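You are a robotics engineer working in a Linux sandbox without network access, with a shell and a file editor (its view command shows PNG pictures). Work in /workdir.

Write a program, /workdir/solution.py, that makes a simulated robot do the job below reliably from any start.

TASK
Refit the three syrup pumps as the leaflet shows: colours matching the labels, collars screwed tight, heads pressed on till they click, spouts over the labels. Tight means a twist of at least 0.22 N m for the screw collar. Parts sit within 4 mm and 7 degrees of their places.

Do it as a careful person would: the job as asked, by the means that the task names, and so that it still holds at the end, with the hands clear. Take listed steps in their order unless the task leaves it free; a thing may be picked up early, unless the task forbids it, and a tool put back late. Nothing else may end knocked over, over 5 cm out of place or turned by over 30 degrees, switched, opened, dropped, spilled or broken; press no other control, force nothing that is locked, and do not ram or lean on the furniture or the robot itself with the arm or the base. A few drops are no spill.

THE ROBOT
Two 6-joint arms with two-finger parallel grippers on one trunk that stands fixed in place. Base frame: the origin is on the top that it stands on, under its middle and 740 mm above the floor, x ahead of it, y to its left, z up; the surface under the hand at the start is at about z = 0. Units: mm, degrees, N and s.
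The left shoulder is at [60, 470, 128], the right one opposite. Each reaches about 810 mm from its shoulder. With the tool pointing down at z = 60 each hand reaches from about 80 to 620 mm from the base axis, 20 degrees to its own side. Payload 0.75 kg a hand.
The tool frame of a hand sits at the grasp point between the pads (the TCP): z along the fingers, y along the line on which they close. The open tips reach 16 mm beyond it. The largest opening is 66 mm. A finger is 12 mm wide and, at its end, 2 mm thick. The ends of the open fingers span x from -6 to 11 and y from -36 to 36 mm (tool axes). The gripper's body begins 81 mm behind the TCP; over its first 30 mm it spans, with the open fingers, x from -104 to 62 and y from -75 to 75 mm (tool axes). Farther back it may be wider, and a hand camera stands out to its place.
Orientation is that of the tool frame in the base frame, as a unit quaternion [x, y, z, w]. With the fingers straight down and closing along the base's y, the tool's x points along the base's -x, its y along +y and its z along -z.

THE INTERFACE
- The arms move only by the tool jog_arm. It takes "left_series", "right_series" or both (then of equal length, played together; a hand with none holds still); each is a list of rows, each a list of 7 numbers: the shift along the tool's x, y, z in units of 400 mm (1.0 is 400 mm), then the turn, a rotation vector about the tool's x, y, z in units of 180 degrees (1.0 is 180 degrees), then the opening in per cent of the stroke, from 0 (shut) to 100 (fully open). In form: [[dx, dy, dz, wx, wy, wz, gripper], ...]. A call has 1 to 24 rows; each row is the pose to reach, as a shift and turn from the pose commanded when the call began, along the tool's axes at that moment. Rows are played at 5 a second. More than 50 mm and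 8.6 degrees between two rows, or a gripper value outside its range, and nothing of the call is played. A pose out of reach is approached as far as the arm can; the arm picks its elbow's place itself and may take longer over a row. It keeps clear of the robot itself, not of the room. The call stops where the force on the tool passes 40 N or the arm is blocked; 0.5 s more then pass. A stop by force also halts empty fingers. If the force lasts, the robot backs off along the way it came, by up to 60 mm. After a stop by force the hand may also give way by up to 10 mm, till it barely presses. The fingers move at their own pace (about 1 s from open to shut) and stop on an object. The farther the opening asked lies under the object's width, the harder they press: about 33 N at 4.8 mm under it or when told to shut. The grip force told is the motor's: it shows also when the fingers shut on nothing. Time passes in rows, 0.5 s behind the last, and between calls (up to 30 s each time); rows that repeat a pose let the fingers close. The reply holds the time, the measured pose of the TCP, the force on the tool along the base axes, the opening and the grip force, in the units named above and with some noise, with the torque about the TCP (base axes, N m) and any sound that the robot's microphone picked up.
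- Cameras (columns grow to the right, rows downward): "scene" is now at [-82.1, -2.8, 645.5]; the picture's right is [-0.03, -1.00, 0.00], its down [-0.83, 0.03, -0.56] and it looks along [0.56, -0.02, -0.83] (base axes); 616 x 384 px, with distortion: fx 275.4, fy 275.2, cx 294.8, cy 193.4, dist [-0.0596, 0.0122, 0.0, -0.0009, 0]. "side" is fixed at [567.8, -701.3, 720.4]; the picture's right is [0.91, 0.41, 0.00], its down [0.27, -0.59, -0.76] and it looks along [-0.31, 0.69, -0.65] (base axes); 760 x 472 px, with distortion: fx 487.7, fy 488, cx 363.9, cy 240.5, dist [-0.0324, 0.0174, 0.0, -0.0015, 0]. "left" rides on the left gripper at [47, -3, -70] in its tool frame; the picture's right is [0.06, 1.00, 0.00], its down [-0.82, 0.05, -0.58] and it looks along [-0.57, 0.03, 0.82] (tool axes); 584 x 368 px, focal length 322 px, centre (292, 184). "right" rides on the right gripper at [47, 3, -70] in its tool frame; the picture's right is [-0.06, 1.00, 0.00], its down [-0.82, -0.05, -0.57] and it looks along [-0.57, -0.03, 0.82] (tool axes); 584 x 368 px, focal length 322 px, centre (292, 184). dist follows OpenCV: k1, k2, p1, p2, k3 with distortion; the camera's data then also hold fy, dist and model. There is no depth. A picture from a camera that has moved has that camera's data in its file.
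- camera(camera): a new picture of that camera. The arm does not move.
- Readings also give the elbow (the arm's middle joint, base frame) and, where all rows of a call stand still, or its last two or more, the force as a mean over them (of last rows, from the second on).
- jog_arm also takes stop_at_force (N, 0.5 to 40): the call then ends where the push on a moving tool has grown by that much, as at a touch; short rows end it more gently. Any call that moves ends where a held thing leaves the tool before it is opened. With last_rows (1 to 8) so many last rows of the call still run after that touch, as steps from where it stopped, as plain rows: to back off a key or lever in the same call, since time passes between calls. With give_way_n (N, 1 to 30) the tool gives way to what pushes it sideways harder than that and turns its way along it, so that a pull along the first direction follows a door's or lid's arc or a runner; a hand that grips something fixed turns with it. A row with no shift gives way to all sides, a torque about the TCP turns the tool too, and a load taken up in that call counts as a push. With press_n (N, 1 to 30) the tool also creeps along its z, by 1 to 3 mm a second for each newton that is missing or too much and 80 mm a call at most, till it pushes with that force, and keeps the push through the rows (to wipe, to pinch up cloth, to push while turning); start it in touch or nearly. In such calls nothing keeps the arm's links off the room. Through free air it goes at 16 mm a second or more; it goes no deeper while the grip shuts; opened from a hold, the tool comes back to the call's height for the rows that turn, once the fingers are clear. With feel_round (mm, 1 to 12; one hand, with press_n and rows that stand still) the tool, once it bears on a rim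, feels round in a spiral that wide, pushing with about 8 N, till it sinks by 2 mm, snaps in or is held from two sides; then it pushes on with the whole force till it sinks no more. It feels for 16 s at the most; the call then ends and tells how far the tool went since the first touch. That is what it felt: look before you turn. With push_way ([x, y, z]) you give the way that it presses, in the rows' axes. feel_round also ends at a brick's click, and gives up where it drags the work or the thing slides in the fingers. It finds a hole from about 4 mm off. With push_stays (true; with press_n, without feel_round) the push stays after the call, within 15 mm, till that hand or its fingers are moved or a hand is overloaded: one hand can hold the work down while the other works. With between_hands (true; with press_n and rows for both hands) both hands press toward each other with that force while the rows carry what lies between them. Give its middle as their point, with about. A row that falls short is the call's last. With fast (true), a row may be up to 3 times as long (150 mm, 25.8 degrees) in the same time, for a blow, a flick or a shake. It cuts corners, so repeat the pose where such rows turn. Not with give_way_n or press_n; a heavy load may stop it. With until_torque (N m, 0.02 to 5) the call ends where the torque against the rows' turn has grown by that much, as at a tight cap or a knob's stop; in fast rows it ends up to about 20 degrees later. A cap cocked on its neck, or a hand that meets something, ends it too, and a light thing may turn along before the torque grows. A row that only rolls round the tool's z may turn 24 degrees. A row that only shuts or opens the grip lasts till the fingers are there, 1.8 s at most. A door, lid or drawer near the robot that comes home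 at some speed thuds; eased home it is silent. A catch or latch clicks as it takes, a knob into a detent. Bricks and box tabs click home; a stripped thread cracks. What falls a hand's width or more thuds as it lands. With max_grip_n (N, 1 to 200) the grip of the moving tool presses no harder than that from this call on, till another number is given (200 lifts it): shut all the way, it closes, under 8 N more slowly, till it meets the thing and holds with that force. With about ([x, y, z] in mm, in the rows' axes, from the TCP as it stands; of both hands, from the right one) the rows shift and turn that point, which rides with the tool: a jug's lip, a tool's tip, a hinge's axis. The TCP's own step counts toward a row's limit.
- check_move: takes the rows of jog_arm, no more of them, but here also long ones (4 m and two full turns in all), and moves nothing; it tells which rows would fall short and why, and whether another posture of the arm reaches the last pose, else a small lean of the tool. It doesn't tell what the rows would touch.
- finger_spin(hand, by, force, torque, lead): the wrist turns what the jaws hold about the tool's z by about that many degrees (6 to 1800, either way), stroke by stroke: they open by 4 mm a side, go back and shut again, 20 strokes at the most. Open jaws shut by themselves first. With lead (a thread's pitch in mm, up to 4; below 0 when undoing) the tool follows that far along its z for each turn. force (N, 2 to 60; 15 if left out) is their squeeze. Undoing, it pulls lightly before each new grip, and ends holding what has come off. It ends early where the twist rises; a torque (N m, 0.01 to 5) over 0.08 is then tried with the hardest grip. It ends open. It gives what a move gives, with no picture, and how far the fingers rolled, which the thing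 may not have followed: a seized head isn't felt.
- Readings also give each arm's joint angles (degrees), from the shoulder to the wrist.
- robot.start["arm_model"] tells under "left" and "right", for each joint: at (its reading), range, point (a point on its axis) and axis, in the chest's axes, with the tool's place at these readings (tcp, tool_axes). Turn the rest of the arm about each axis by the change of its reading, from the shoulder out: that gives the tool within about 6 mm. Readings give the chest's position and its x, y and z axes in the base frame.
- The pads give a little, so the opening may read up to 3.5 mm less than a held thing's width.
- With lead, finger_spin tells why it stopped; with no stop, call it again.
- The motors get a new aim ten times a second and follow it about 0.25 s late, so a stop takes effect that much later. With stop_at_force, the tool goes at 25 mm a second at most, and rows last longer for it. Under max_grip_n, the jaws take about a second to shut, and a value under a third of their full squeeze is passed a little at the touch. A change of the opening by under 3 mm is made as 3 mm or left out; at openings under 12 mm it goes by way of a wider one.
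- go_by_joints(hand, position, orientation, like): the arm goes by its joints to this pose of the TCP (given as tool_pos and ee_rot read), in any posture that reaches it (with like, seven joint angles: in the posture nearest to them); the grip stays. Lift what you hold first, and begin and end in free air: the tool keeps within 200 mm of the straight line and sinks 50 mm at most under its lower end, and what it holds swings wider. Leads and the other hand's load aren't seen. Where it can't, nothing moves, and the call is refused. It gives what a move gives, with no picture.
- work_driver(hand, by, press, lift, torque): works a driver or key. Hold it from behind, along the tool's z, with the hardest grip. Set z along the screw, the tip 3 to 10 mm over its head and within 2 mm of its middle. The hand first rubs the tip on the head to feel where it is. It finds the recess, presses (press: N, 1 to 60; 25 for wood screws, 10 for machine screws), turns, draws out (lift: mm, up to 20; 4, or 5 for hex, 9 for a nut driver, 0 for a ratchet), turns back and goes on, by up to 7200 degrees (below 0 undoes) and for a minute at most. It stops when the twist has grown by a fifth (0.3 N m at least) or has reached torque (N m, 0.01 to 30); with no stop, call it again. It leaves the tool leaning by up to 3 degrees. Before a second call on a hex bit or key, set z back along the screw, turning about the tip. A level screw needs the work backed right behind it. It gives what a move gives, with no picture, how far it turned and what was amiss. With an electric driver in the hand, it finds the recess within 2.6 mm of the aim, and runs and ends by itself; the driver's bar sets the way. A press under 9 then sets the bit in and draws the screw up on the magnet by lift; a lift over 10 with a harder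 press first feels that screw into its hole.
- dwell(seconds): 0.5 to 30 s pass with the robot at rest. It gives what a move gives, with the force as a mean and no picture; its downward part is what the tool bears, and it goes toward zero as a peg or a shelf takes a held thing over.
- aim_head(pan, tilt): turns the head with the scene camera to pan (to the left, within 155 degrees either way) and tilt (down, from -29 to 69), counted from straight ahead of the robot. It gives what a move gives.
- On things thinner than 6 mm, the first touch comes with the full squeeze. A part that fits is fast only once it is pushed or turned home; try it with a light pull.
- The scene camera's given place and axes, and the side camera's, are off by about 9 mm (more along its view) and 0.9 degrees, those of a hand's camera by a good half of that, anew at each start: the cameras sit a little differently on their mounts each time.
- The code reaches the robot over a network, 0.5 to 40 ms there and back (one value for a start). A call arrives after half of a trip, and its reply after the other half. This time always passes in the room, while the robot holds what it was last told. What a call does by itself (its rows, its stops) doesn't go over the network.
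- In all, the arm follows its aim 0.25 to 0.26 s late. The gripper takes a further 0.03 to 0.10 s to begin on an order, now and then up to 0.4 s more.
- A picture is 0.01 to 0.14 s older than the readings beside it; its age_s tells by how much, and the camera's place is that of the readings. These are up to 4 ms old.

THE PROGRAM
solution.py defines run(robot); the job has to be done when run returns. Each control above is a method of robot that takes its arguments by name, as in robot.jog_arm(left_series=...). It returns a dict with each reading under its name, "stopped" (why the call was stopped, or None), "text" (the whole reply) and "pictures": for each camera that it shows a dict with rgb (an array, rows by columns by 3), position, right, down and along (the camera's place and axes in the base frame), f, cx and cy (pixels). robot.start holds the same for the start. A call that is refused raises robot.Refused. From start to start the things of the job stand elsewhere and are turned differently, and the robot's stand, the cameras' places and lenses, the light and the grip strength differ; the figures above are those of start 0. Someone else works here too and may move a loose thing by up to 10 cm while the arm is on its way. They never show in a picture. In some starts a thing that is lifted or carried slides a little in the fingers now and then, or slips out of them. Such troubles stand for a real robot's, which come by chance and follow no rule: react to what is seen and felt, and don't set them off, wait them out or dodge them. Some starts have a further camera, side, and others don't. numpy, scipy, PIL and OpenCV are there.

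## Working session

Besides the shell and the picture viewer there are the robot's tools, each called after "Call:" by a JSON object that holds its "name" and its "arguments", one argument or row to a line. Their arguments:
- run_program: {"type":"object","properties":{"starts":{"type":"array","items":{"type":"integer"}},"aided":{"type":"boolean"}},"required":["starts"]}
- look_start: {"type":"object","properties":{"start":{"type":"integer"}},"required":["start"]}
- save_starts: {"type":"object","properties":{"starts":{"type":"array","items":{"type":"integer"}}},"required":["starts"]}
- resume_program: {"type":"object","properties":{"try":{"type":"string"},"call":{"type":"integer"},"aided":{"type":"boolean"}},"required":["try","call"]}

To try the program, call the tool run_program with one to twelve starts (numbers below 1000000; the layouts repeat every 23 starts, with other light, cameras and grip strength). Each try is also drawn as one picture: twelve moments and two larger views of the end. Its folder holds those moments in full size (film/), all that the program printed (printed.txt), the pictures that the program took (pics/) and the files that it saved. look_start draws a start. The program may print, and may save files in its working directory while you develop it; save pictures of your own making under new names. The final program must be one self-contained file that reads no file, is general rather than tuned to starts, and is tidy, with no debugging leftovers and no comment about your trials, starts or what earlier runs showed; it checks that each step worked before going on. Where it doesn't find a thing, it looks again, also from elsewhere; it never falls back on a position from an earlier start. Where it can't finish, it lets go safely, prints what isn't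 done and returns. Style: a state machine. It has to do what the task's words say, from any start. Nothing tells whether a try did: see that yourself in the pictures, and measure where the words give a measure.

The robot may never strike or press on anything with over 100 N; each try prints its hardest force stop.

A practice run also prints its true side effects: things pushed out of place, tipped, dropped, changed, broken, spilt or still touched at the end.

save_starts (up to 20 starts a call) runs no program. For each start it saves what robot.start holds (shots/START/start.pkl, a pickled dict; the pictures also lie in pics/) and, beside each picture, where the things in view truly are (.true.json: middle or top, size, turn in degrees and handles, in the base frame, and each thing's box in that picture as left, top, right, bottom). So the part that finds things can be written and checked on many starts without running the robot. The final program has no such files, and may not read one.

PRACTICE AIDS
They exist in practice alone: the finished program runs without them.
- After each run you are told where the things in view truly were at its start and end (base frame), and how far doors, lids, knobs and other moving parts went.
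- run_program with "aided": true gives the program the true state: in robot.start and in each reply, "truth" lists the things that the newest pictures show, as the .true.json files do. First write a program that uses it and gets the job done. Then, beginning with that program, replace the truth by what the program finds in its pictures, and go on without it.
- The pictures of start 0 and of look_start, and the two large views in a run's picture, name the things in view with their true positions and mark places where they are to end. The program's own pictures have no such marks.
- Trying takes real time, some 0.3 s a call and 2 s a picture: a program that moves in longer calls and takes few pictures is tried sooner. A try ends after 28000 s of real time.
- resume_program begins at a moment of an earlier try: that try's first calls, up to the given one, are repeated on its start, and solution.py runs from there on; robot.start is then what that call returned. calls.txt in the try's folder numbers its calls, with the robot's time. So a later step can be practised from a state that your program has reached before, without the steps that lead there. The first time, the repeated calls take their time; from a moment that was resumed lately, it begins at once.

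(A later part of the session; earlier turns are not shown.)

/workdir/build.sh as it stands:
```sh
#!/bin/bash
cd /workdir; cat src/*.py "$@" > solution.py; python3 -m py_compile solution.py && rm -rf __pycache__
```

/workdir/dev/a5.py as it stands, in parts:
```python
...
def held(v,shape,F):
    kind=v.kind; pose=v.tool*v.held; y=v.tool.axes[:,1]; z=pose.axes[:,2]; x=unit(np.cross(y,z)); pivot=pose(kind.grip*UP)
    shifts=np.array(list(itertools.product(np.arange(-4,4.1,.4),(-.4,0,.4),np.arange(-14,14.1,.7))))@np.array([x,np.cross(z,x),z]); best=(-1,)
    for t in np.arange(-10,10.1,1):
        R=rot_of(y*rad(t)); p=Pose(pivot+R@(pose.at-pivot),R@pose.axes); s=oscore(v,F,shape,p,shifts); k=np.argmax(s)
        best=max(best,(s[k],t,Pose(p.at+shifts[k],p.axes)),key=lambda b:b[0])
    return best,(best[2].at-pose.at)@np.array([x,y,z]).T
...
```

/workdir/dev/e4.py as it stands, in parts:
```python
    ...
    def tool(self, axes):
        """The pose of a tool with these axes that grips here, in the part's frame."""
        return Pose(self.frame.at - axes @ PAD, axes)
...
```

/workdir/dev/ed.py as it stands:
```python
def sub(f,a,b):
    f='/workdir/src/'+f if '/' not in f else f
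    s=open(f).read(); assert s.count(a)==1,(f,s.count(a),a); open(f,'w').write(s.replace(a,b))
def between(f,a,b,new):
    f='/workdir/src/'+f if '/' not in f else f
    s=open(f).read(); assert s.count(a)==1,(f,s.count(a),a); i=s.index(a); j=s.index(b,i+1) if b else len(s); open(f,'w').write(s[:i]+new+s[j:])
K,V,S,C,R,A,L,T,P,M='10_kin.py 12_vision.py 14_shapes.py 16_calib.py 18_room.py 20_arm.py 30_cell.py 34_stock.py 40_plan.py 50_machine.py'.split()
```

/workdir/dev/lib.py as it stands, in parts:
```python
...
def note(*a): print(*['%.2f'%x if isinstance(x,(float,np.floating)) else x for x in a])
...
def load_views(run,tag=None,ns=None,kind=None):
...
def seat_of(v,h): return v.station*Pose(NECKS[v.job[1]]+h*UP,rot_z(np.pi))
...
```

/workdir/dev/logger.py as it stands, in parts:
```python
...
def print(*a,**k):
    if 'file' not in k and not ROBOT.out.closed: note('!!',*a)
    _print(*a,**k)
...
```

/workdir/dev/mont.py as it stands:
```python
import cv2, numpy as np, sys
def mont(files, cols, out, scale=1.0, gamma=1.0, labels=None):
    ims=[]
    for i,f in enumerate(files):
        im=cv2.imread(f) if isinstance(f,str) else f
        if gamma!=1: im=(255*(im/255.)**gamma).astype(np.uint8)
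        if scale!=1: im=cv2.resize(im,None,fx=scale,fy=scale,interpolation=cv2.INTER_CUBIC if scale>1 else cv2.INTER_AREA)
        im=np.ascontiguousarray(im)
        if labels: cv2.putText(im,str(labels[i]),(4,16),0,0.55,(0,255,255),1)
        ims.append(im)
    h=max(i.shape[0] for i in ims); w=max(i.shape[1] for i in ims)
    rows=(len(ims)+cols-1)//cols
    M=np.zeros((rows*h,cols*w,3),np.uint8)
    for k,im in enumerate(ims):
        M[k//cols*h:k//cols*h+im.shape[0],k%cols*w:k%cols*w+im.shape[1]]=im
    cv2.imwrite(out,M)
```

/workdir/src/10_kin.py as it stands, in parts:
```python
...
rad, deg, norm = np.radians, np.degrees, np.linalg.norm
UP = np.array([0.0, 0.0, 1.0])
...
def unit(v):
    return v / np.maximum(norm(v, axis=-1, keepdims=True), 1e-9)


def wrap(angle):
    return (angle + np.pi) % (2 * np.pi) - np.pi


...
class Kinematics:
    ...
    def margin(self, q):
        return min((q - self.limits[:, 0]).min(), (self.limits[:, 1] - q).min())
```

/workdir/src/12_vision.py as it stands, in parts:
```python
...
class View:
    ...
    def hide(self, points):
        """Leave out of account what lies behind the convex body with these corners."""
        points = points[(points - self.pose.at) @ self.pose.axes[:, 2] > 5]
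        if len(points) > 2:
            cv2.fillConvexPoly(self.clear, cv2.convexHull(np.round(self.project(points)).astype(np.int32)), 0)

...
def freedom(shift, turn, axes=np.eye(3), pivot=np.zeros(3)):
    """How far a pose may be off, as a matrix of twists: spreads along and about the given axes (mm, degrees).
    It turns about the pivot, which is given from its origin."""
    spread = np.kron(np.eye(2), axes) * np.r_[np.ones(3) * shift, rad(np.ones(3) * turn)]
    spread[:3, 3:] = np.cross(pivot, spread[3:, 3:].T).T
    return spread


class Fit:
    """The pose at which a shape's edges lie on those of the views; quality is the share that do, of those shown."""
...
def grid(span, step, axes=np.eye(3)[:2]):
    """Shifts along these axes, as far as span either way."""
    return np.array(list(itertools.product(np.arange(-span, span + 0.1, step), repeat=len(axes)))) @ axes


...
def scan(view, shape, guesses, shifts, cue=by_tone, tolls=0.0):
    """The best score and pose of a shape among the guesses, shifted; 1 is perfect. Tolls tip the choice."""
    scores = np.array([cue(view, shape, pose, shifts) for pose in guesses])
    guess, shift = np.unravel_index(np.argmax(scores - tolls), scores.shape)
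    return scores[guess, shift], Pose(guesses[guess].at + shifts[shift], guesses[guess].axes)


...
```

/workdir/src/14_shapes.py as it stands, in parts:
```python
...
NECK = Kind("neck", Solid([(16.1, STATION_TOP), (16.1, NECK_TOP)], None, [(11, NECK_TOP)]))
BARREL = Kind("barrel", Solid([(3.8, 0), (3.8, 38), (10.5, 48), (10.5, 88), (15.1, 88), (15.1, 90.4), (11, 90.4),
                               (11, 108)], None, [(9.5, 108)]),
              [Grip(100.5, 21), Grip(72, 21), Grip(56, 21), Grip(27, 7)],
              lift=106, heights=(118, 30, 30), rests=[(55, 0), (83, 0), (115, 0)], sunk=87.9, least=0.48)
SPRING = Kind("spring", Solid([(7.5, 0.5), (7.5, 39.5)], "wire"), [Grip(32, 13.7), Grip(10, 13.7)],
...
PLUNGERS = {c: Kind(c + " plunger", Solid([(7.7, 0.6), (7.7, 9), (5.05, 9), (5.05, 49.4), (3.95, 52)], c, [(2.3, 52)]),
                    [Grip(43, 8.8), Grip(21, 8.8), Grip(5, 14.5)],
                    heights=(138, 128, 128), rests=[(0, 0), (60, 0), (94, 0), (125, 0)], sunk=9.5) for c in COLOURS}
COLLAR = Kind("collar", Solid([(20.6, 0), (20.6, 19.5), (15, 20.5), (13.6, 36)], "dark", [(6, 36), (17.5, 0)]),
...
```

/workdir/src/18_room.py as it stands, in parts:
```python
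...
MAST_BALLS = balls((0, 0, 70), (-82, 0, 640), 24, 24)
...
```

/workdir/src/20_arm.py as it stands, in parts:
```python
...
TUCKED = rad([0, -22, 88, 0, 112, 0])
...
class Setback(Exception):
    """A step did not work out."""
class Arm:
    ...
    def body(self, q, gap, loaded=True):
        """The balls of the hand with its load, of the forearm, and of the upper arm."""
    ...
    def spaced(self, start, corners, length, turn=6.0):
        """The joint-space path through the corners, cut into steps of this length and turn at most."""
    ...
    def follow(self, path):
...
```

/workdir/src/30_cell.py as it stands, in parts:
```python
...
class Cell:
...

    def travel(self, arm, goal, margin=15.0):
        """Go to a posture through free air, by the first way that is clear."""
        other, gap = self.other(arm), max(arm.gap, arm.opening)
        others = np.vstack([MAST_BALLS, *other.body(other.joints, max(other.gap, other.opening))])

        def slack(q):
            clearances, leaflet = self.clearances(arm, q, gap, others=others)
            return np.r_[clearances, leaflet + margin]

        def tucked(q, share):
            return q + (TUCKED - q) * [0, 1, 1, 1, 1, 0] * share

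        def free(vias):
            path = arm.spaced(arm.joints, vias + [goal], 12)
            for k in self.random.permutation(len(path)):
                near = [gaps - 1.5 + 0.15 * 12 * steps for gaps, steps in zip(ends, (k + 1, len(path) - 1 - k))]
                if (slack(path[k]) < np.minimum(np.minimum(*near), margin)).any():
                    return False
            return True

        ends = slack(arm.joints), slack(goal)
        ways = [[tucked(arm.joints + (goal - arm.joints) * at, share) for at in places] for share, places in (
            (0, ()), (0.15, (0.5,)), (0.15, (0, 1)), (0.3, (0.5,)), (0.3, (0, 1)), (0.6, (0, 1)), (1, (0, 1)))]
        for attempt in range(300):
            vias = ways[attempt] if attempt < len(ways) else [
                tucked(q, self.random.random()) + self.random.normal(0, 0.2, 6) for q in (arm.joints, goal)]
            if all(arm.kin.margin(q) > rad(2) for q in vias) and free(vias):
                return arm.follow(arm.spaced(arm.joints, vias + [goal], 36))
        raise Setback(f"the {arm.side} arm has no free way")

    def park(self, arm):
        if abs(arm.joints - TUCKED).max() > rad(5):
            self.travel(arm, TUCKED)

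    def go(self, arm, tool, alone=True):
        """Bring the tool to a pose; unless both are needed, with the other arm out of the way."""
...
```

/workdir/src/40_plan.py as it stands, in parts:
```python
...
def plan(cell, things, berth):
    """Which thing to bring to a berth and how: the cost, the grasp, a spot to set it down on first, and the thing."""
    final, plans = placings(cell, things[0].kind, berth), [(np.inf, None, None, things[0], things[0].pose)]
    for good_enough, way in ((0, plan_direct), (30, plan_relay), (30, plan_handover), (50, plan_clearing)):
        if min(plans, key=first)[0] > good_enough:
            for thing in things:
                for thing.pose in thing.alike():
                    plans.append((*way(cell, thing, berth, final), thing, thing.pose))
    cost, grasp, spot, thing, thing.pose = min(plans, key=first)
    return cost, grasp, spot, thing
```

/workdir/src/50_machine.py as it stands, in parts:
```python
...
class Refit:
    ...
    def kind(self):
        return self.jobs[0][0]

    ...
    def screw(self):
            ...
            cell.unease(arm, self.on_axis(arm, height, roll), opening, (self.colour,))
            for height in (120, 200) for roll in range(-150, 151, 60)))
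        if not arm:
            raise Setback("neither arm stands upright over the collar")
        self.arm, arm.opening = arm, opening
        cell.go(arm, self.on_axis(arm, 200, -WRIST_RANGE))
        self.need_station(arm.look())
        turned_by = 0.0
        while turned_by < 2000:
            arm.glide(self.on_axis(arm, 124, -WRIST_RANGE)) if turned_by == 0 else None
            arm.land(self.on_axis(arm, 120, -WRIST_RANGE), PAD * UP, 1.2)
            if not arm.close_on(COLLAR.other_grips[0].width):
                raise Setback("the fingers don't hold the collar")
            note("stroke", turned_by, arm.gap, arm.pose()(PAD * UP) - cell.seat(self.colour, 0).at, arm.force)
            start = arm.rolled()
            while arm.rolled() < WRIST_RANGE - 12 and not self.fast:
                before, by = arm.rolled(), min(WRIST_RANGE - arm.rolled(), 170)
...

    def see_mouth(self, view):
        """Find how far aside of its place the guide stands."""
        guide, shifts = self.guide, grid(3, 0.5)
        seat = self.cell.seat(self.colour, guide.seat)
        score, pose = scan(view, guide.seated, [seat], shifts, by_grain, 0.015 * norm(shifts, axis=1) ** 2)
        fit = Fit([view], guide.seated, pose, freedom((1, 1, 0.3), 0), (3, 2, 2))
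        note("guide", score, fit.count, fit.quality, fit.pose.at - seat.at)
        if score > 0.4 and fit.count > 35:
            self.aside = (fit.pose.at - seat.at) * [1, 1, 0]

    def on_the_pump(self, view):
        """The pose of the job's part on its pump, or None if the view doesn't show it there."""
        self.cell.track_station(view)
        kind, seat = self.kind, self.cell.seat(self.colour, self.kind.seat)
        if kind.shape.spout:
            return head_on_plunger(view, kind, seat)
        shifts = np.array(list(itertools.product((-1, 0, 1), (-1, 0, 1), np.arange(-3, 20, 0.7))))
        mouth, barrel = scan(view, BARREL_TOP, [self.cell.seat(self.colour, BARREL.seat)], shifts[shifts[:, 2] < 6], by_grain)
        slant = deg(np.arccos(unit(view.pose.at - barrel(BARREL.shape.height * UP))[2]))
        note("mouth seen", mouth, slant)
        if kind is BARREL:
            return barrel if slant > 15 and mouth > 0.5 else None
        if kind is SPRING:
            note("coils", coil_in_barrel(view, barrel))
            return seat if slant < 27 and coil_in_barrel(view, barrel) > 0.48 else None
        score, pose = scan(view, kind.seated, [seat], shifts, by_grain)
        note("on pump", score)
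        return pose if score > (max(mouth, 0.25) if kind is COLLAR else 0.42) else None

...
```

View /workdir/dev/m1.png

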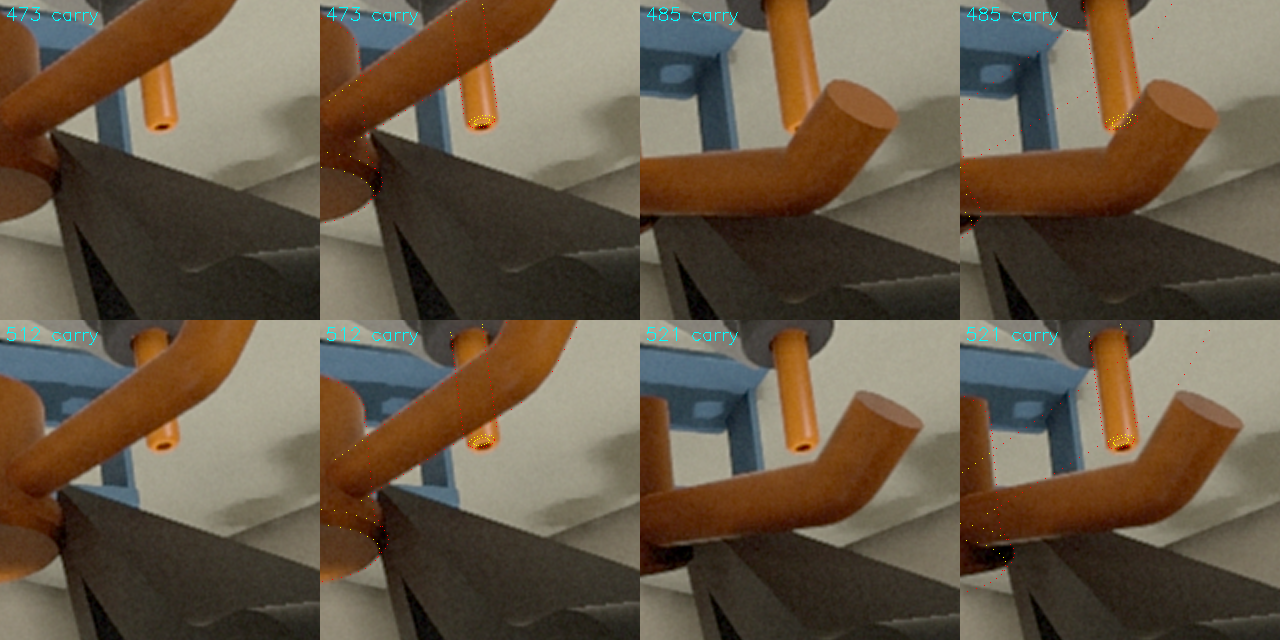

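```bash
cd /workdir/dev; cat > v3.py <<'EOF'
import glob,re,collections
rows=[]
for f in sorted(glob.glob('/workdir/runs/02[2-9]_*/notes.txt')+glob.glob('/workdir/runs/03*/notes.txt')):
    cur=None
    for l in open(f):
        w=l.split()
        if len(w)>2 and w[1]=='plan':
            m=re.match(r'\d+ plan (.*?) (orange|green|pink) \[.*?\] ([\d.]+) (\w+) \[.*?\] \[(.*?)\] (.*)',l)
            cur=dict(run=f.split('/')[-2],n=w[0],kind=m[1].split()[-1],col=m[2],cost=float(m[3]),side=m[4],z=float(m[5].split()[-1]),relay=m[6].strip()!='None',ins=0,bad=[],stray=False); rows.append(cur)
        elif cur:
            if w[1]=='stray': cur['stray']=True
            if w[1:3]==['==','insert']: cur['ins']+=1
            if w[1]=='!!' and ':' in l and 'lost its load' not in l and "isn't where" not in l and 'Not done' not in l: cur['bad'].append(' '.join(w[2:])[:50])
for lo,hi in ((0,3),(3,6),(6,10),(10,15),(15,20),(20,30),(30,99)):
    R=[r for r in rows if lo<=r['cost']<hi and r['ins'] and not r['stray'] and not r['relay']]
    print(lo,hi,len(R),'retries',sum(r['ins']>1 for r in R),'bad',sum(bool(r['bad']) for r in R),collections.Counter(r['kind'] for r in R))
for r in rows:
    if r['cost']>12 or r['ins']>1: print(*r.values())
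EOF
python3 v3.py
```

```text
0 3 332 retries 13 bad 8 Counter({'spring': 104, 'barrel': 70, 'plunger': 63, 'head': 56, 'collar': 39})
3 6 125 retries 2 bad 3 Counter({'barrel': 41, 'collar': 37, 'plunger': 17, 'head': 16, 'spring': 14})
6 10 84 retries 2 bad 4 Counter({'collar': 28, 'plunger': 24, 'barrel': 14, 'head': 12, 'spring': 6})
10 15 18 retries 0 bad 0 Counter({'head': 15, 'collar': 3})
15 20 6 retries 0 bad 1 Counter({'head': 4, 'collar': 2})
20 30 5 retries 0 bad 1 Counter({'head': 5})
30 99 1 retries 0 bad 0 Counter({'collar': 1})
022_start12 442 head orange 8.19 right -0.9 False 3 ["insert: the orange head doesn't go in", "insert: the orange head doesn't go in"] False
022_start12 635 head orange 25.19 right 0.0 False 0 ["approach: the right arm didn't get there: stopped "] True
022_start12 646 head orange 28.68 right 0.0 False 1 [] True
022_start13 462 head orange 16.61 right -1.0 True 1 [] False
022_start13 504 head green 13.15 right -1.0 False 1 [] False
022_start13 528 head pink 17.26 right -1.0 False 1 ["check: the pink head isn't on the pink pump", 'search: no pink head is to be seen', "look_at: the right arm didn't get there: out of re"] False
022_start14 459 head orange 13.37 right -0.9 False 0 [] False
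022_start15 450 head orange 24.43 right -0.8 False 1 [] False
022_start16 434 collar pink 21.52 left 0.3 False 1 [] True
022_start17 223 spring pink 21.3 left 0.3 False 0 ["approach: the left arm didn't get there: stopped i"] True
022_start17 234 spring pink 25.93 left -0.3 False 1 [] True
023_start19 438 head orange 22.09 right -0.9 False 1 [] False
023_start19 462 head green 14.42 right -1.0 False 1 [] False
023_start21 378 collar pink 13.12 right -0.9 False 1 [] False
023_start23 150 spring green 0.15 left -1.0 False 3 ["insert: the left arm can't reach along a line", "insert: the spring doesn't go in", "check: the spring isn't on the green pump"] False
023_start23 304 spring pink 24.78 left -0.0 False 0 [] True
023_start23 340 spring pink 23.71 left -0.0 False 0 [] True
023_start23 374 spring pink 23.71 left -0.0 False 0 ['approach: the spring has moved'] True
023_start23 385 spring pink 23.8 left -0.0 False 0 ['approach: the spring has moved'] True
023_start23 391 spring pink 24.22 left -0.0 False 0 ['search: no spring is to be seen'] True
023_start24 135 spring orange 0.01 left -1.0 False 2 ["insert: the spring doesn't go in", "check: the spring isn't on the orange pump"] False
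023_start26 378 collar pink 27.18 left -0.9 False 0 [] False
023_start27 255 plunger orange 0.02 left -1.0 False 2 ["insert: the orange plunger doesn't go in"] True
023_start27 474 collar pink 19.39 left -0.9 False 0 [] False
023_start27 698 head green 27.52 right 0.0 False 1 [] True
023_start29 497 head pink 18.43 right -1.0 False 1 [] False
023_start36 266 plunger pink 25.48 left -0.0 False 1 [] True
023_start36 510 head orange 15.32 right -1.0 True 0 [] False
023_start36 548 head green 12.56 right -1.0 False 1 [] False
023_start36 570 head pink 15.08 right -1.0 False 1 [] False
024_start30 446 head orange 17.82 right -0.9 False 1 [] False
024_start31 211 plunger orange 3.54 left -1.0 False 2 [] True
024_start31 384 collar pink 15.39 right -0.9 False 0 ["approach: the right arm didn't get there: out of r"] False
024_start31 392 collar pink 18.29 right -0.9 False 0 ["approach: the right arm didn't get there: out of r"] False
024_start31 403 collar pink 45.0 right -0.8 False 0 ['approach: the collar needs another grasp'] False
024_start31 407 collar pink 46.36 right -0.8 False 0 ["approach: the right arm didn't get there: out of r"] False
024_start31 415 collar pink 47.97 right -0.9 False 0 ["approach: the right arm didn't get there: out of r"] False
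024_start31 423 collar pink 71.09 right -0.8 False 0 ["approach: the right arm didn't get there: out of r"] False
024_start31 429 collar pink 71.21 right -0.8 False 0 ['approach: the collar needs another grasp'] False
024_start31 435 collar pink 72.83 right -0.9 False 1 [] False
024_start32 105 barrel pink 4.2 left -0.9 False 2 [] False
024_start32 410 head orange 12.78 right -0.9 False 1 [] False
024_start33 236 plunger pink 7.13 left -0.9 False 2 ["insert: the left arm can't reach", "carry: the pink plunger can't be brought to its pl"] False
024_start33 489 head orange 14.66 right -0.9 False 1 [] False
024_start34 271 plunger pink 36.53 left 0.3 False 2 [] True
024_start35 68 barrel orange 2.4 left -1.0 False 2 [] False
024_start37 419 head orange 14.04 right -0.9 False 1 [] False
024_start38 218 plunger green 0.11 left -1.0 False 2 [] False
024_start40 168 spring pink 2.81 left -0.9 False 2 [] False
024_start40 473 head orange 34.22 right -0.2 False 1 ['carry: the orange head has been pushed askew in th'] True
024_start41 205 plunger orange 0.01 left -1.0 False 4 [] True
024_start41 245 plunger green 0.08 left -1.0 False 4 [] False
024_start42 436 head orange 21.62 right -0.9 False 1 [] False
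024_start42 460 head green 14.07 right -1.0 False 1 [] False
024_start43 197 plunger orange 0.04 left -1.0 False 2 [] False
024_start43 452 head orange 27.47 right -0.8 False 0 ['carry: the station has been moved', 'carry: the station has been moved', 'carry: the station has been moved', 'carry: the station has been moved', 'carry: the station has been moved', 'carry: the station has been moved', 'carry: the station has been moved', 'carry: the station has been moved', 'carry: the station has been moved', 'carry: the station has been moved'] False
025_start43 195 plunger orange 0.04 left -1.0 False 2 [] False
025_start43 432 head orange 27.35 right -0.8 False 1 [] False
025_start44 383 collar pink 16.73 right -0.9 False 0 [] False
025_start44 447 collar pink 61.52 right 0.3 True 0 [] True
025_start44 476 collar pink 18.29 right 0.3 False 1 [] True
025_start45 456 head orange 29.16 left -1.0 True 0 ['approach: the left arm has no free way'] False
025_start45 458 head orange 29.16 left -1.0 True 0 ['approach: the left arm has no free way'] False
025_start45 460 head orange 29.16 left -1.0 True 0 ['search: the left arm has no free way', 'search: the left arm has no free way', 'search: the left arm has no free way', 'search: the left arm has no free way', 'search: the left arm has no free way', 'search: the left arm has no free way', 'search: the left arm has no free way', 'finish: the left arm has no free way'] False
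025_start47 201 plunger orange 0.0 left -1.0 False 4 [] True
025_start47 515 head orange 13.72 right -0.9 False 0 [] False
025_start47 540 head orange 25.11 right 0.0 False 1 [] True
025_start48 390 collar pink 12.05 right -0.9 False 1 [] False
025_start49 217 plunger green 0.1 left -1.0 False 2 [] False
025_start50 150 barrel pink 24.94 left -0.8 False 1 ['carry: the left arm has no free way'] True
025_start50 247 spring pink 19.7 left 0.3 False 1 [] True
025_start51 168 spring pink 2.94 left -0.9 False 2 [] False
025_start51 210 plunger orange 4.07 left -1.0 False 2 [] True
025_start51 234 plunger green 0.67 left -1.0 False 2 [] False
025_start54 321 collar green 16.57 right -0.9 False 0 ["approach: the right arm didn't get there: out of r"] False
025_start54 329 collar green 18.65 right -0.9 False 1 [] False
025_start66 210 plunger green 0.14 left -1.0 False 2 [] False
025_start66 463 head orange 27.66 right -0.8 False 1 ['carry: the orange head has been pushed askew in th'] False
025_start66 500 head orange 15.93 right -0.8 False 1 ['carry: the orange head has been pushed askew in th'] True
025_start67 207 plunger green 0.11 left -1.0 False 4 [] False
025_start67 332 collar green 15.27 right -0.9 False 1 [] False
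025_start67 490 head green 4.63 left -1.0 False 2 [] False
```

```bash
cd /workdir; W=150 dev/nt 025_start47 201 240 '>> stopped\|second\|station'; echo; W=150 dev/nt 025_start67 207 245 '>> stopped\|second\|station'; echo;  W=150 dev/nt 025_start49 217 240 '>> stopped\|second\|station'; cat dev/u7.py
```

```text
201 located orange plunger [(np.float64(0.78), 0), (np.float64(0.26), 56), (np.float64(0.25), 97), (np.float64(0.26), 129)]
201 inspected [229.6 313.5   0. ] 0.78
201 plan orange plunger orange [229.3 313.7  11.3] 0.00 left [ 0.  0. 43.] [ 0. -0. -1.] None
201 stray [229.6 313.5  37.3] 0.72 truth ([227.0, 315.0, 31.0], 0)
204 sighted 0.83 0.87 [-0.9  0.6  1.4 -0.7 -0.6  0. ]
208 == pick
209 gripped 9.00 [ 0.  -0.7  3.5]
212 held 0.53 [-0.5  0.4  0.9] [-0.2 -1.4 -0.7]
212 guide 0.69 115 0.62 [ 1.1 -0.1  0. ]
214 mouth [ 0.1 -0.2  7.6] [ 1.1 -0.1  0. ]
215 in -2 [-1.6  2.9  8.9] [-0.4  1.9 -1.3] STOP
218 held 0.63 [0.1 0.1 1.8] [-0.2  1.5  0.5]
218 guide 0.77 133 0.72 [0.1 0.4 0.1]
222 mouth [ 0.8 -1.8  6.9] [0.1 0.4 0. ]
223 in -2 [-0.3  0.4 16.7] [-1.8  2.5 -1.3] STOP
226 held 0.58 [-0.2 -0.2  1.1] [0.2 0.5 0.1]
226 guide 0.73 123 0.66 [0.6 0.8 0. ]
230 mouth [ 0.6 -1.1  7. ] [0.6 0.8 0. ]
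231 in -2 [-0.7 -0.4 15.5] [-1.6  2.  -0.4] STOP
234 held 0.61 [-0.3 -0.1  2.4] [ 0.3  0.4 -0.1]
234 guide 0.73 123 0.66 [0.7 0.7 0. ]
236 mouth [-0.5  2.2  5.4] [0.7 0.7 0. ]
237 in -2 [-1.   0.9  4.2] [-0.6  0.9 -0.3] STOP
240 mouth seen 0.58 16.17
240 on pump 0.70
240 sits [0.  1.  0.5 0.  0.  0. ]
240 plan green plunger green [230.2 255.3   5. ] 0.08 left [ 0.  0. 43.] [ 0.1  0.1 -1. ] None

207 mouth seen 0.43 25.30
207 on pump 0.63
207 sits [ 1.  -1.   1.2  0.   0.   0. ]
207 plan green plunger green [211.9 248.1   5. ] 0.11 left [ 0.  0. 43.] [ 0.1  0.  -1. ] None
209 holder board 39 0.93 [-0.6  0.4 -0.5]
209 sighted 0.97 0.96 [-1.3  2.3  0.9  0.   0.  -0.1]
212 == pick
213 gripped 8.90 [ 0.9 -0.1  1. ]
216 held 0.53 [ 0.4 -0.7  0.2] [ 0.4  0.5 -0.2]
216 guide 0.86 166 0.91 [ 0.9 -1.   0.1]
220 mouth [ 0.7 -1.5  6.4] [ 0.9 -1.   0. ]
221 in -2 [ 0.9 -1.7 11.6] [ 1.4 -0.8 10.4] None
224 held 0.51 [-0.5  0.4  0.6] [-0.1 -0.1 -0. ]
224 guide 0.87 160 0.87 [-0.1 -0.5  0. ]
227 mouth [0.  0.8 7.2] [-0.1 -0.5  0. ]
228 in -2 [0.3 2.  6.9] [-1.3  1.7 -0.8] STOP
231 held 0.53 [ 0.  -0.  -0.1] [-0.1  0.   0. ]
231 guide 0.82 160 0.87 [0.9 0.4 0.1]
235 mouth [ 0.  -0.4  7. ] [0.9 0.4 0. ]
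236 in -2 [ 0.7 -1.5 11.6] [-0.3  1.6 -0.3] STOP
239 held 0.54 [ 0. -0.  0.] [ 0. -0. -0.]
239 guide 0.87 167 0.91 [1.1 0.1 0.1]
242 mouth [-0.8  1.   5.7] [1.1 0.1 0. ]
243 in -2 [0.2 0.2 1.6] [ 0.5 -0.1  2.9] STOP

217 mouth seen 0.49 13.28
217 on pump 0.68
217 sits [0.  1.  2.6 0.  0.  0. ]
217 plan green plunger green [220.5 222.3   5. ] 0.10 left [ 0.  0. 43.] [-0.1 -0.1 -1. ] None
219 holder board 37 0.86 [ 0.7 -0.  -0.4]
219 sighted 0.99 0.88 [ 0.5  1.   0.6  0.   0.  -0. ]
222 == pick
223 gripped 9.10 [-0.2  0.   2.2]
226 held 0.57 [-0.5 -0.2  0.5] [ 0.4 -0.1 -0. ]
226 guide 0.87 154 0.84 [0.1 0.2 0.1]
230 mouth [-1.5  0.4  7.1] [0.1 0.2 0. ]
231 in -2 [ 0.5 -2.  10.4] [-1.2 -0.8  6.8] None
234 held 0.60 [ 0.1  0.  -0.1] [-0.1  0.1  0. ]
234 guide 0.89 155 0.85 [-0.1 -0.3  0.1]
238 mouth [ 1.6 -0.2  6.7] [-0.1 -0.3  0. ]
239 in -2 [0.  0.8 1.6] [ 1.3 -2.1  3.8] None
import glob,re,sys
for f in sorted(glob.glob('/workdir/runs/%s/notes.txt'%sys.argv[1])):
    job=None; row=''
    for l in open(f):
        w=l.split(None,2)
        if len(w)<3: continue
        if w[1]=='plan': job=w[2].split('[')[0]; tool=re.findall(r'\[[^\]]*\]',l)[2]+(' L' if ' left ' in l else ' R')
        if job and sys.argv[2] in job:
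            if w[1]=='station': st=w[2].strip()
            if w[1]=='guide': row=f'{f[19:25]} {w[0]} {tool} st {st[:26]} g {w[2].strip()}'
            if w[1]=='in' and row: row+=' in '+re.findall(r'\[[^\]]*\]',l)[0]
            if w[1]=='pressed': row+=' '+w[2].split()[1]
            if w[1]=='==' and w[2].strip() in('release','carry','recover') and row: print(re.sub(r' +',' ',row),w[2].strip()[:3]); row=''
```

```bash
cd /workdir/dev; cat > e32.py <<'EOF'
from ed import *
between(L, '    def travel(self, arm, goal, margin=15.0):', '    def park(self, arm):', '''    def travel(self, arm, goal, margin=15.0):
        """Go to a posture through free air, by the first way that is clear; with less room to spare if need be."""
        other, gap = self.other(arm), max(arm.gap, arm.opening)
        others = np.vstack([MAST_BALLS, *other.body(other.joints, max(other.gap, other.opening))])

        def slack(q):
            clearances, leaflet = self.clearances(arm, q, gap, others=others)
            return np.r_[clearances, leaflet + margin]

        def tucked(q, share):
            return q + (TUCKED - q) * [0, 1, 1, 1, 1, 0] * share

        def free(vias, care):
            """Whether a way keeps the margin from everything, or gains it steadily from what is near at its ends."""
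            path = arm.spaced(arm.joints, vias + [goal], 12)
            for k in self.random.permutation(len(path)):
                near = [gaps - 1.5 + 1.8 * care * steps for gaps, steps in zip(ends, (k + 1, len(path) - 1 - k))]
                needed = np.minimum(np.minimum(*near), 7 + (margin - 7) * care)
                needed[-1] -= 30 * (1 - care)
                if (slack(path[k]) < needed).any():
                    return False
            return True

        ends = slack(arm.joints), slack(goal)
        ways = [[tucked(arm.joints + (goal - arm.joints) * at, share) for at in places] for share, places in (
            (0, ()), (0.15, (0.5,)), (0.15, (0, 1)), (0.3, (0.5,)), (0.3, (0, 1)), (0.6, (0, 1)), (1, (0, 1)))]
        for care, attempt in itertools.product((1, 0.5, 0), range(150)):
            vias = ways[attempt] if attempt < len(ways) else [
                tucked(q, self.random.random()) + self.random.normal(0, 0.2, 6) for q in (arm.joints, goal)]
            if all(arm.kin.margin(q) > rad(2) for q in vias) and free(vias, care):
                note("way", care, attempt) if care < 1 else None
                return arm.follow(arm.spaced(arm.joints, vias + [goal], 36))
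        raise Setback(f"the {arm.side} arm has no free way")

''')
sub(P, '(30, plan_relay)', '(18, plan_relay)')
sub(M, 'turned_by < 2000', 'turned_by < 2600')
between(M, '    def see_mouth(self, view):', '    def on_the_pump(', '''    def see_mouth(self, view):
        """Find how far aside of its place the guide stands."""
        guide = self.guide
        seat = self.cell.seat(self.colour, guide.seat)
        shifts = grid(3, 0.5, square_to(seat(guide.shape.height * UP) - view.pose.at))
        score, pose = scan(view, guide.seated, [seat], shifts, by_grain, 0.015 * norm(shifts, axis=1) ** 2)
        fit = Fit([view], guide.seated, pose, freedom((1, 1, 0.5), 0), (3, 2, 2))
        note("guide", score, fit.count, fit.quality, fit.pose.at - seat.at)
        if score > 0.4 and fit.count > 35:
            self.aside = (fit.pose.at - seat.at) * [1, 1, 0]

''')
sub(K, '''def wrap(angle):''', '''def square_to(way):
    """Two directions that are square to a way and to each other."""
    return np.linalg.svd(way[None])[2][1:]


def wrap(angle):''')
EOF
python3 e32.py && cd .. && ./build.sh dev/logger.py; cd dev; cat > v4.py <<'EOF'
from lib import *
# compare the guide's offsets: old (level scan) and new (square scan)
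import sys
out=[]
for run in ['025_start43','025_start66','025_start67','025_start47','025_start49','025_start51','024_start34','024_start40']:
    for v in load_views(run,tag='carry'):
        g={'barrel':NECK}.get(v.kind.name,PLUNGERS[v.job[1]] if v.kind.shape.spout else BARREL)
        if not v.held: continue
        v.hide(v.tool(v.held(v.kind.shape.skin)))
        seat=seat_of(v,g.seat); res=[]
        for sh,fz in ((grid(3,.5),.3),(grid(3,.5,square_to(seat(g.shape.height*UP)-v.pose.at)),.5)):
            sc,p=scan(v,g.seated,[seat],sh,by_grain,0.015*norm(sh,axis=1)**2)
            f=Fit([v],g.seated,p,freedom((1,1,fz),0),(3,2,2)); res+=[sc,f.count,*(f.pose.at-seat.at)]
        el=deg(np.arcsin(unit(v.pose.at-seat(g.shape.height*UP))[2]))
        out.append((v.kind.name.split()[-1],el,res))
        if v.kind.shape.spout: print(run,v.n,round(el),np.array(res))
for k in('barrel','spring','plunger','collar','head'):
    R=np.array([r for n,e,r in out if n==k]); print(k,len(R),'el',np.percentile([e for n,e,r in out if n==k],[0,50,100]),'mean',R.mean(0),'diff',abs(R[:,2:5]-R[:,7:10]).mean(0),abs(R[:,2:5]-R[:,7:10]).max(0))
EOF
python3 v4.py
```

```text
025_start43 442 28 [ 0.71 38.    1.25  1.69 -0.02  0.69 39.    0.81  0.42  0.71]
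025_start43 462 52 [ 0.84 80.    0.92 -0.64 -0.1   0.83 76.    0.78 -0.67  0.07]
025_start43 485 58 [ 0.7  71.    0.6   0.08 -0.01  0.69 73.    0.41  0.08  0.28]
025_start66 473 27 [ 0.65 47.    1.96  2.8   0.06  0.67 46.    0.55  0.67  1.37]
025_start66 485 27 [ 0.38 33.   -0.01  0.83  0.08  0.38 32.   -0.07  0.7   0.14]
025_start66 512 29 [ 0.53 29.    1.3   2.74  0.05  0.52 28.    0.11  0.85  1.35]
025_start66 521 29 [ 0.64 32.    1.64  3.38  0.05  0.67 30.    0.25  1.09  1.55]
025_start66 549 59 [ 0.8  85.    0.99  1.43  0.02  0.8  86.    0.65  1.38  0.59]
025_start66 579 43 [ 0.66 65.    1.24  0.54  0.01  0.65 64.    0.6   0.46  0.66]
025_start66 601 58 [ 0.75 82.    0.39 -0.72  0.03  0.75 83.    0.22 -0.73  0.33]
025_start67 475 58 [ 0.77 82.    2.43 -0.28  0.09  0.8  86.    1.72 -0.44  1.23]
025_start67 499 42 [ 0.8  85.    2.65 -0.49  0.05  0.75 85.    1.34 -0.32  1.23]
025_start67 507 48 [ 0.78 80.    0.9  -0.04 -0.01  0.76 79.    0.58  0.04  0.36]
025_start67 529 57 [ 0.74 85.    0.67  0.08  0.05  0.74 85.    0.47  0.1   0.39]
025_start47 564 58 [ 0.74 62.   -0.02  0.86 -0.06  0.75 64.   -0.05  0.65 -0.48]
025_start47 587 62 [ 0.64 66.    1.02 -0.06  0.1   0.63 68.    0.95 -0.26  0.53]
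025_start47 608 60 [ 0.73 88.   -0.25  0.04  0.05  0.73 89.   -0.28  0.03  0.11]
025_start49 435 39 [ 0.71 50.    0.96  1.33 -0.02  0.71 47.    0.17  0.96  0.8 ]
025_start49 454 53 [ 0.86 82.    1.13  0.12 -0.01  0.85 82.    0.73  0.15  0.53]
025_start49 476 57 [ 0.75 61.   -0.33 -0.33  0.08  0.76 62.   -0.46 -0.31  0.25]
025_start51 458 39 [ 0.75 71.    1.97  1.51  0.03  0.77 75.    0.69  1.06  1.17]
025_start51 478 51 [ 0.85 89.    0.21 -0.98 -0.01  0.85 89.    0.21 -0.98 -0.03]
025_start51 500 60 [ 0.77 86.   -0.07 -0.4   0.04  0.77 85.   -0.09 -0.39  0.1 ]
024_start34 507 32 [ 0.74 49.    0.93  0.51 -0.1   0.81 45.    1.09  0.59  1.68]
024_start34 544 50 [ 0.77 59.   -0.19 -1.38  0.02  0.79 62.    0.   -0.94  0.59]
024_start34 565 45 [ 0.64 62.    1.69 -0.11 -0.05  0.63 61.    1.1  -0.17  0.6 ]
024_start34 586 61 [ 0.71 77.    0.98  0.2   0.03  0.72 80.    0.75  0.24  0.53]
024_start40 448 33 [ 0.66 41.    1.29  1.07  0.    0.72 42.    1.21  1.03  1.74]
024_start40 456 31 [ 0.67 41.    0.7   1.18 -0.    0.71 40.    0.51  1.12  0.91]
024_start40 501 46 [ 0.82 46.   -1.39  1.46  0.    0.81 46.   -0.61  1.2   1.05]
024_start40 509 39 [ 0.46 25.    0.48  0.38 -0.    0.45 25.    0.38  0.4  -0.36]
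024_start40 556 62 [ 0.8  86.   -1.15  0.34 -0.02  0.79 84.   -1.12  0.4   0.11]
024_start40 581 48 [ 0.55 28.   -0.12  0.31 -0.    0.55 28.   -0.11  0.3  -0.  ]
024_start40 600 64 [ 0.66 74.   -0.05 -0.19  0.08  0.66 74.   -0.1  -0.17  0.2 ]
barrel 24 el [44.2  62.29 69.24] mean [  0.87 114.83  -0.1   -0.15  -0.15   0.87 115.38  -0.07  -0.2   -0.22] diff [0.04 0.07 0.13] [0.16 0.47 0.59]
spring 26 el [42.17 60.5  67.07] mean [  0.69 145.73   0.21  -0.45   0.1    0.69 147.15   0.12  -0.31   0.49] diff [0.13 0.16 0.42] [0.38 0.55 1.04]
plunger 36 el [39.28 53.32 64.58] mean [  0.79 150.19   0.4   -0.31   0.1    0.79 150.58   0.28  -0.15   0.48] diff [0.16 0.19 0.38] [0.51 0.5  0.91]
collar 24 el [36.16 56.16 67.55] mean [  0.69 143.58   0.32  -0.04   0.08   0.69 143.75   0.26  -0.1    0.38] diff [0.1  0.17 0.34] [0.61 0.69 1.03]
head 34 el [26.64 48.98 64.31] mean [ 0.71 62.85  0.73  0.51  0.01  0.71 62.94  0.39  0.25  0.6 ] diff [0.4  0.32 0.63] [1.41 2.29 1.78]
```

```bash
cd /workdir/dev; cat > e33.py <<'EOF'
from ed import *
sub(S,'heights=(118, 30, 30)','heights=(118, 30, 30.6)')
sub(S,'heights=(138, 128, 128)','heights=(138, 128, 129)')
EOF
python3 e33.py; python3 v4.py | tail -5; grep -n "BARREL.seat\|\.seat\b" ../src/*.py | grep -v "cell.seat(\|self.seat(" 
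```

```text
barrel 24 el [44.2  62.29 69.24] mean [  0.87 114.83  -0.1   -0.15  -0.15   0.87 115.38  -0.07  -0.2   -0.22] diff [0.04 0.07 0.13] [0.16 0.47 0.59]
spring 26 el [42.02 60.39 67.  ] mean [  0.7  146.96   0.11  -0.21   0.05   0.69 147.65   0.06  -0.16   0.22] diff [0.08 0.1  0.28] [0.3  0.33 0.84]
plunger 36 el [39.14 53.21 64.48] mean [  0.79 151.22   0.23  -0.08   0.04   0.79 151.78   0.18  -0.03   0.19] diff [0.09 0.09 0.22] [0.34 0.3  0.62]
collar 24 el [36.04 56.06 67.48] mean [  0.69 143.46   0.27  -0.16   0.05   0.69 143.67   0.22  -0.16   0.14] diff [0.07 0.13 0.24] [0.41 0.41 0.69]
head 34 el [26.4  48.77 64.16] mean [ 0.71 63.71  0.28  0.33 -0.    0.71 63.88  0.08  0.2   0.22] diff [0.26 0.16 0.38] [1.05 1.11 1.27]
../src/14_shapes.py:153:        self.entry, self.release, self.seat = heights
../src/50_machine.py:458:            (STATION_TOP, DISC_RADIUS), (guide.seat + guide.shape.height, guide.shape.radii[-1]))]
```

```bash
cd /workdir; ./build.sh dev/logger.py; ls runs/025_start45/state*; echo "025_start45 463" > dev/resume.txt; sed -n '460,466p' runs/025_start45/calls.txt | cut -c1-120
```

```text
runs/025_start45/state107.pkl
runs/025_start45/state108.pkl
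runs/025_start45/state126.pkl
runs/025_start45/state127.pkl
runs/025_start45/state145.pkl
runs/025_start45/state146.pkl
runs/025_start45/state161.pkl
runs/025_start45/state162.pkl
runs/025_start45/state167.pkl
runs/025_start45/state184.pkl
runs/025_start45/state189.pkl
runs/025_start45/state206.pkl
runs/025_start45/state207.pkl
runs/025_start45/state221.pkl
runs/025_start45/state222.pkl
runs/025_start45/state236.pkl
runs/025_start45/state237.pkl
runs/025_start45/state255.pkl
runs/025_start45/state256.pkl
runs/025_start45/state298.pkl
runs/025_start45/state299.pkl
runs/025_start45/state316.pkl
runs/025_start45/state317.pkl
runs/025_start45/state352.pkl
runs/025_start45/state353.pkl
runs/025_start45/state363.pkl
runs/025_start45/state365.pkl
runs/025_start45/state378.pkl
runs/025_start45/state388.pkl
runs/025_start45/state390.pkl
runs/025_start45/state403.pkl
runs/025_start45/state421.pkl
runs/025_start45/state422.pkl
runs/025_start45/state455.pkl
runs/025_start45/state456.pkl
runs/025_start45/state458.pkl
runs/025_start45/state460.pkl
runs/025_start45/state463.pkl
runs/025_start45/state465.pkl
runs/025_start45/state467.pkl
runs/025_start45/state469.pkl
runs/025_start45/state471.pkl
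runs/025_start45/state473.pkl
runs/025_start45/state475.pkl
runs/025_start45/state477.pkl
runs/025_start45/state65.pkl
runs/025_start45/state68.pkl
runs/025_start45/state86.pkl
runs/025_start45/state87.pkl
460 854.5 s jog_arm
461 862.5 s jog_arm
462 864.0 s jog_arm
463 864.0 s camera
464 865.4 s jog_arm
465 866.8 s jog_arm
466 868.5 s jog_arm
```

Call:
{"name": "resume_program", "arguments": {
  "try": "025_start45",
  "call": 463,
  "aided": true
}}

```text
start 45: the program ran to its end; ended at 1041 s after 107 calls; force stops 0; side effects: none; picture: runs/026_start45/film.png
truly, at the start (base frame, mm): pump barrel middle [24.0, -251.0, 66.0], turned 102.0 degrees; pump spring middle [211.0, -361.0, 33.0], turned 97.0 degrees; orange plunger middle [263.0, -294.0, 31.0], turned 97.0 degrees; pump barrel middle [11.0, -192.0, 66.0], turned 102.0 degrees; pump spring middle [204.0, -302.0, 33.0], turned 97.0 degrees; green plunger middle [256.0, -235.0, 31.0], turned 97.0 degrees; pump barrel middle [-1.0, -134.0, 66.0], turned 102.0 degrees; pump spring middle [196.0, -242.0, 33.0], turned 97.0 degrees; pink plunger middle [271.0, -354.0, 31.0], turned 97.0 degrees; screw collar middle [293.0, 183.0, 18.0], turned -59.0 degrees; orange pump head middle [-10.0, 279.0, 12.0], turned 63.0 degrees; screw collar middle [207.0, 276.0, 18.0], turned -82.0 degrees; green pump head middle [73.0, 206.0, 12.0], turned 121.0 degrees; screw collar middle [284.0, 411.0, 18.0], turned -105.0 degrees; pink pump head middle [120.0, 272.0, 12.0], turned 86.0 degrees; syrup station middle [165.0, 0.0, 59.0], turned 90.0 degrees
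truly, at the end (base frame, mm): pump barrel middle [165.0, 0.0, 84.0], turned -150.0 degrees; pump spring middle [164.0, 89.0, 108.0], turned 107.0 degrees; orange plunger middle [165.0, -91.0, 154.0], turned 109.0 degrees; pump barrel middle [165.0, 89.0, 84.0], turned 1.0 degrees; pump spring middle [165.0, 0.0, 108.0], turned 123.0 degrees; green plunger middle [165.0, 0.0, 154.0], turned 128.0 degrees; pump barrel middle [165.0, -91.0, 84.0], turned 111.0 degrees; pump spring middle [164.0, -91.0, 108.0], turned 111.0 degrees; pink plunger middle [164.0, 89.0, 154.0], turned 137.0 degrees; screw collar middle [165.0, -91.0, 124.0], turned -138.0 degrees; orange pump head middle [183.0, -92.0, 181.0], turned 89.0 degrees; screw collar middle [165.0, -1.0, 124.0], turned -124.0 degrees; green pump head middle [183.0, 0.0, 181.0], turned 90.0 degrees; screw collar middle [165.0, 89.0, 124.0], turned -127.0 degrees; pink pump head middle [183.0, 89.0, 180.0], turned 89.0 degrees; peg board middle [231.0, -301.0, 13.0], turned 96.0 degrees
All three pumps are refitted.
calls 570 real 154 cpu 13
```

```bash
cd /workdir; rm -f dev/resume.txt; W=150 dev/nt 026_start45 463 520 '>> stopped\|second\|station\|see \|spout' | head -50
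```

```text
463 == recover
465 == search
465 way 0.50 94
468 plan orange head orange [-48.4 352.8   0.1] 53.61 left [ 0.  0. 20.] [ 0.3  0.3 -0.9] [350.  60.   0.]
468 way 0.50 20
471 sighted 0.75 0.76 [ 4.1 -1.9 -0.4  0.   0.   1.9]
474 == pick
475 gripped 27.10 [-1.7 -1.2  5.7]
476 == set_down
476 way 0.50 17
480 held 0.61 [ 0.7 -0.1 -0.4] [-0.1  1.   0.1]
485 plan orange head orange [350.  60.   0.] 2.03 right [ 0.  0. 20.] [ 0.2  0.2 -1. ] None
490 sighted 0.77 0.76 [ 0.5 -2.2  0.8  0.   0.  -0.9]
495 == pick
496 gripped 27.00 [1.3 2.  0.2]
499 held 0.62 [ 1.6  0.3 -1.7] [-0.3  0.6 -0.2]
499 guide 0.82 81 0.88 [-0.1 -0.3 -0.1]
501 mouth [ 0.6 -0.2  7.4] [-0.1 -0.3 -0. ]
502 in [0.3 2.8 0.2] [-0.2 -0.8  5.5] None
505 held 0.67 [ 0.1 -0.1 -0.1] [ 0.   0.1 -0.4]
505 guide 0.80 83 0.90 [ 0.  -0.7 -0.1]
507 mouth [0.8 0.4 7.7] [ 0.  -0.7 -0. ]
508 in [ 1.8  2.8 -1.7] [-0.4  0.5  9.5] None
511 held 0.66 [ 0. -0.  0.] [ 0.  0. -0.]
511 guide 0.80 78 0.85 [ 0.1 -0.1 -0. ]
514 mouth [0.4 1.3 7. ] [ 0.1 -0.1 -0. ]
515 in [ 0.7  1.7 -0.2] [0.1 1.  6.8] None
516 >> heard: snap
517 pressed 15 True [ 0.9 -0.6 -7.8] 27.00
```

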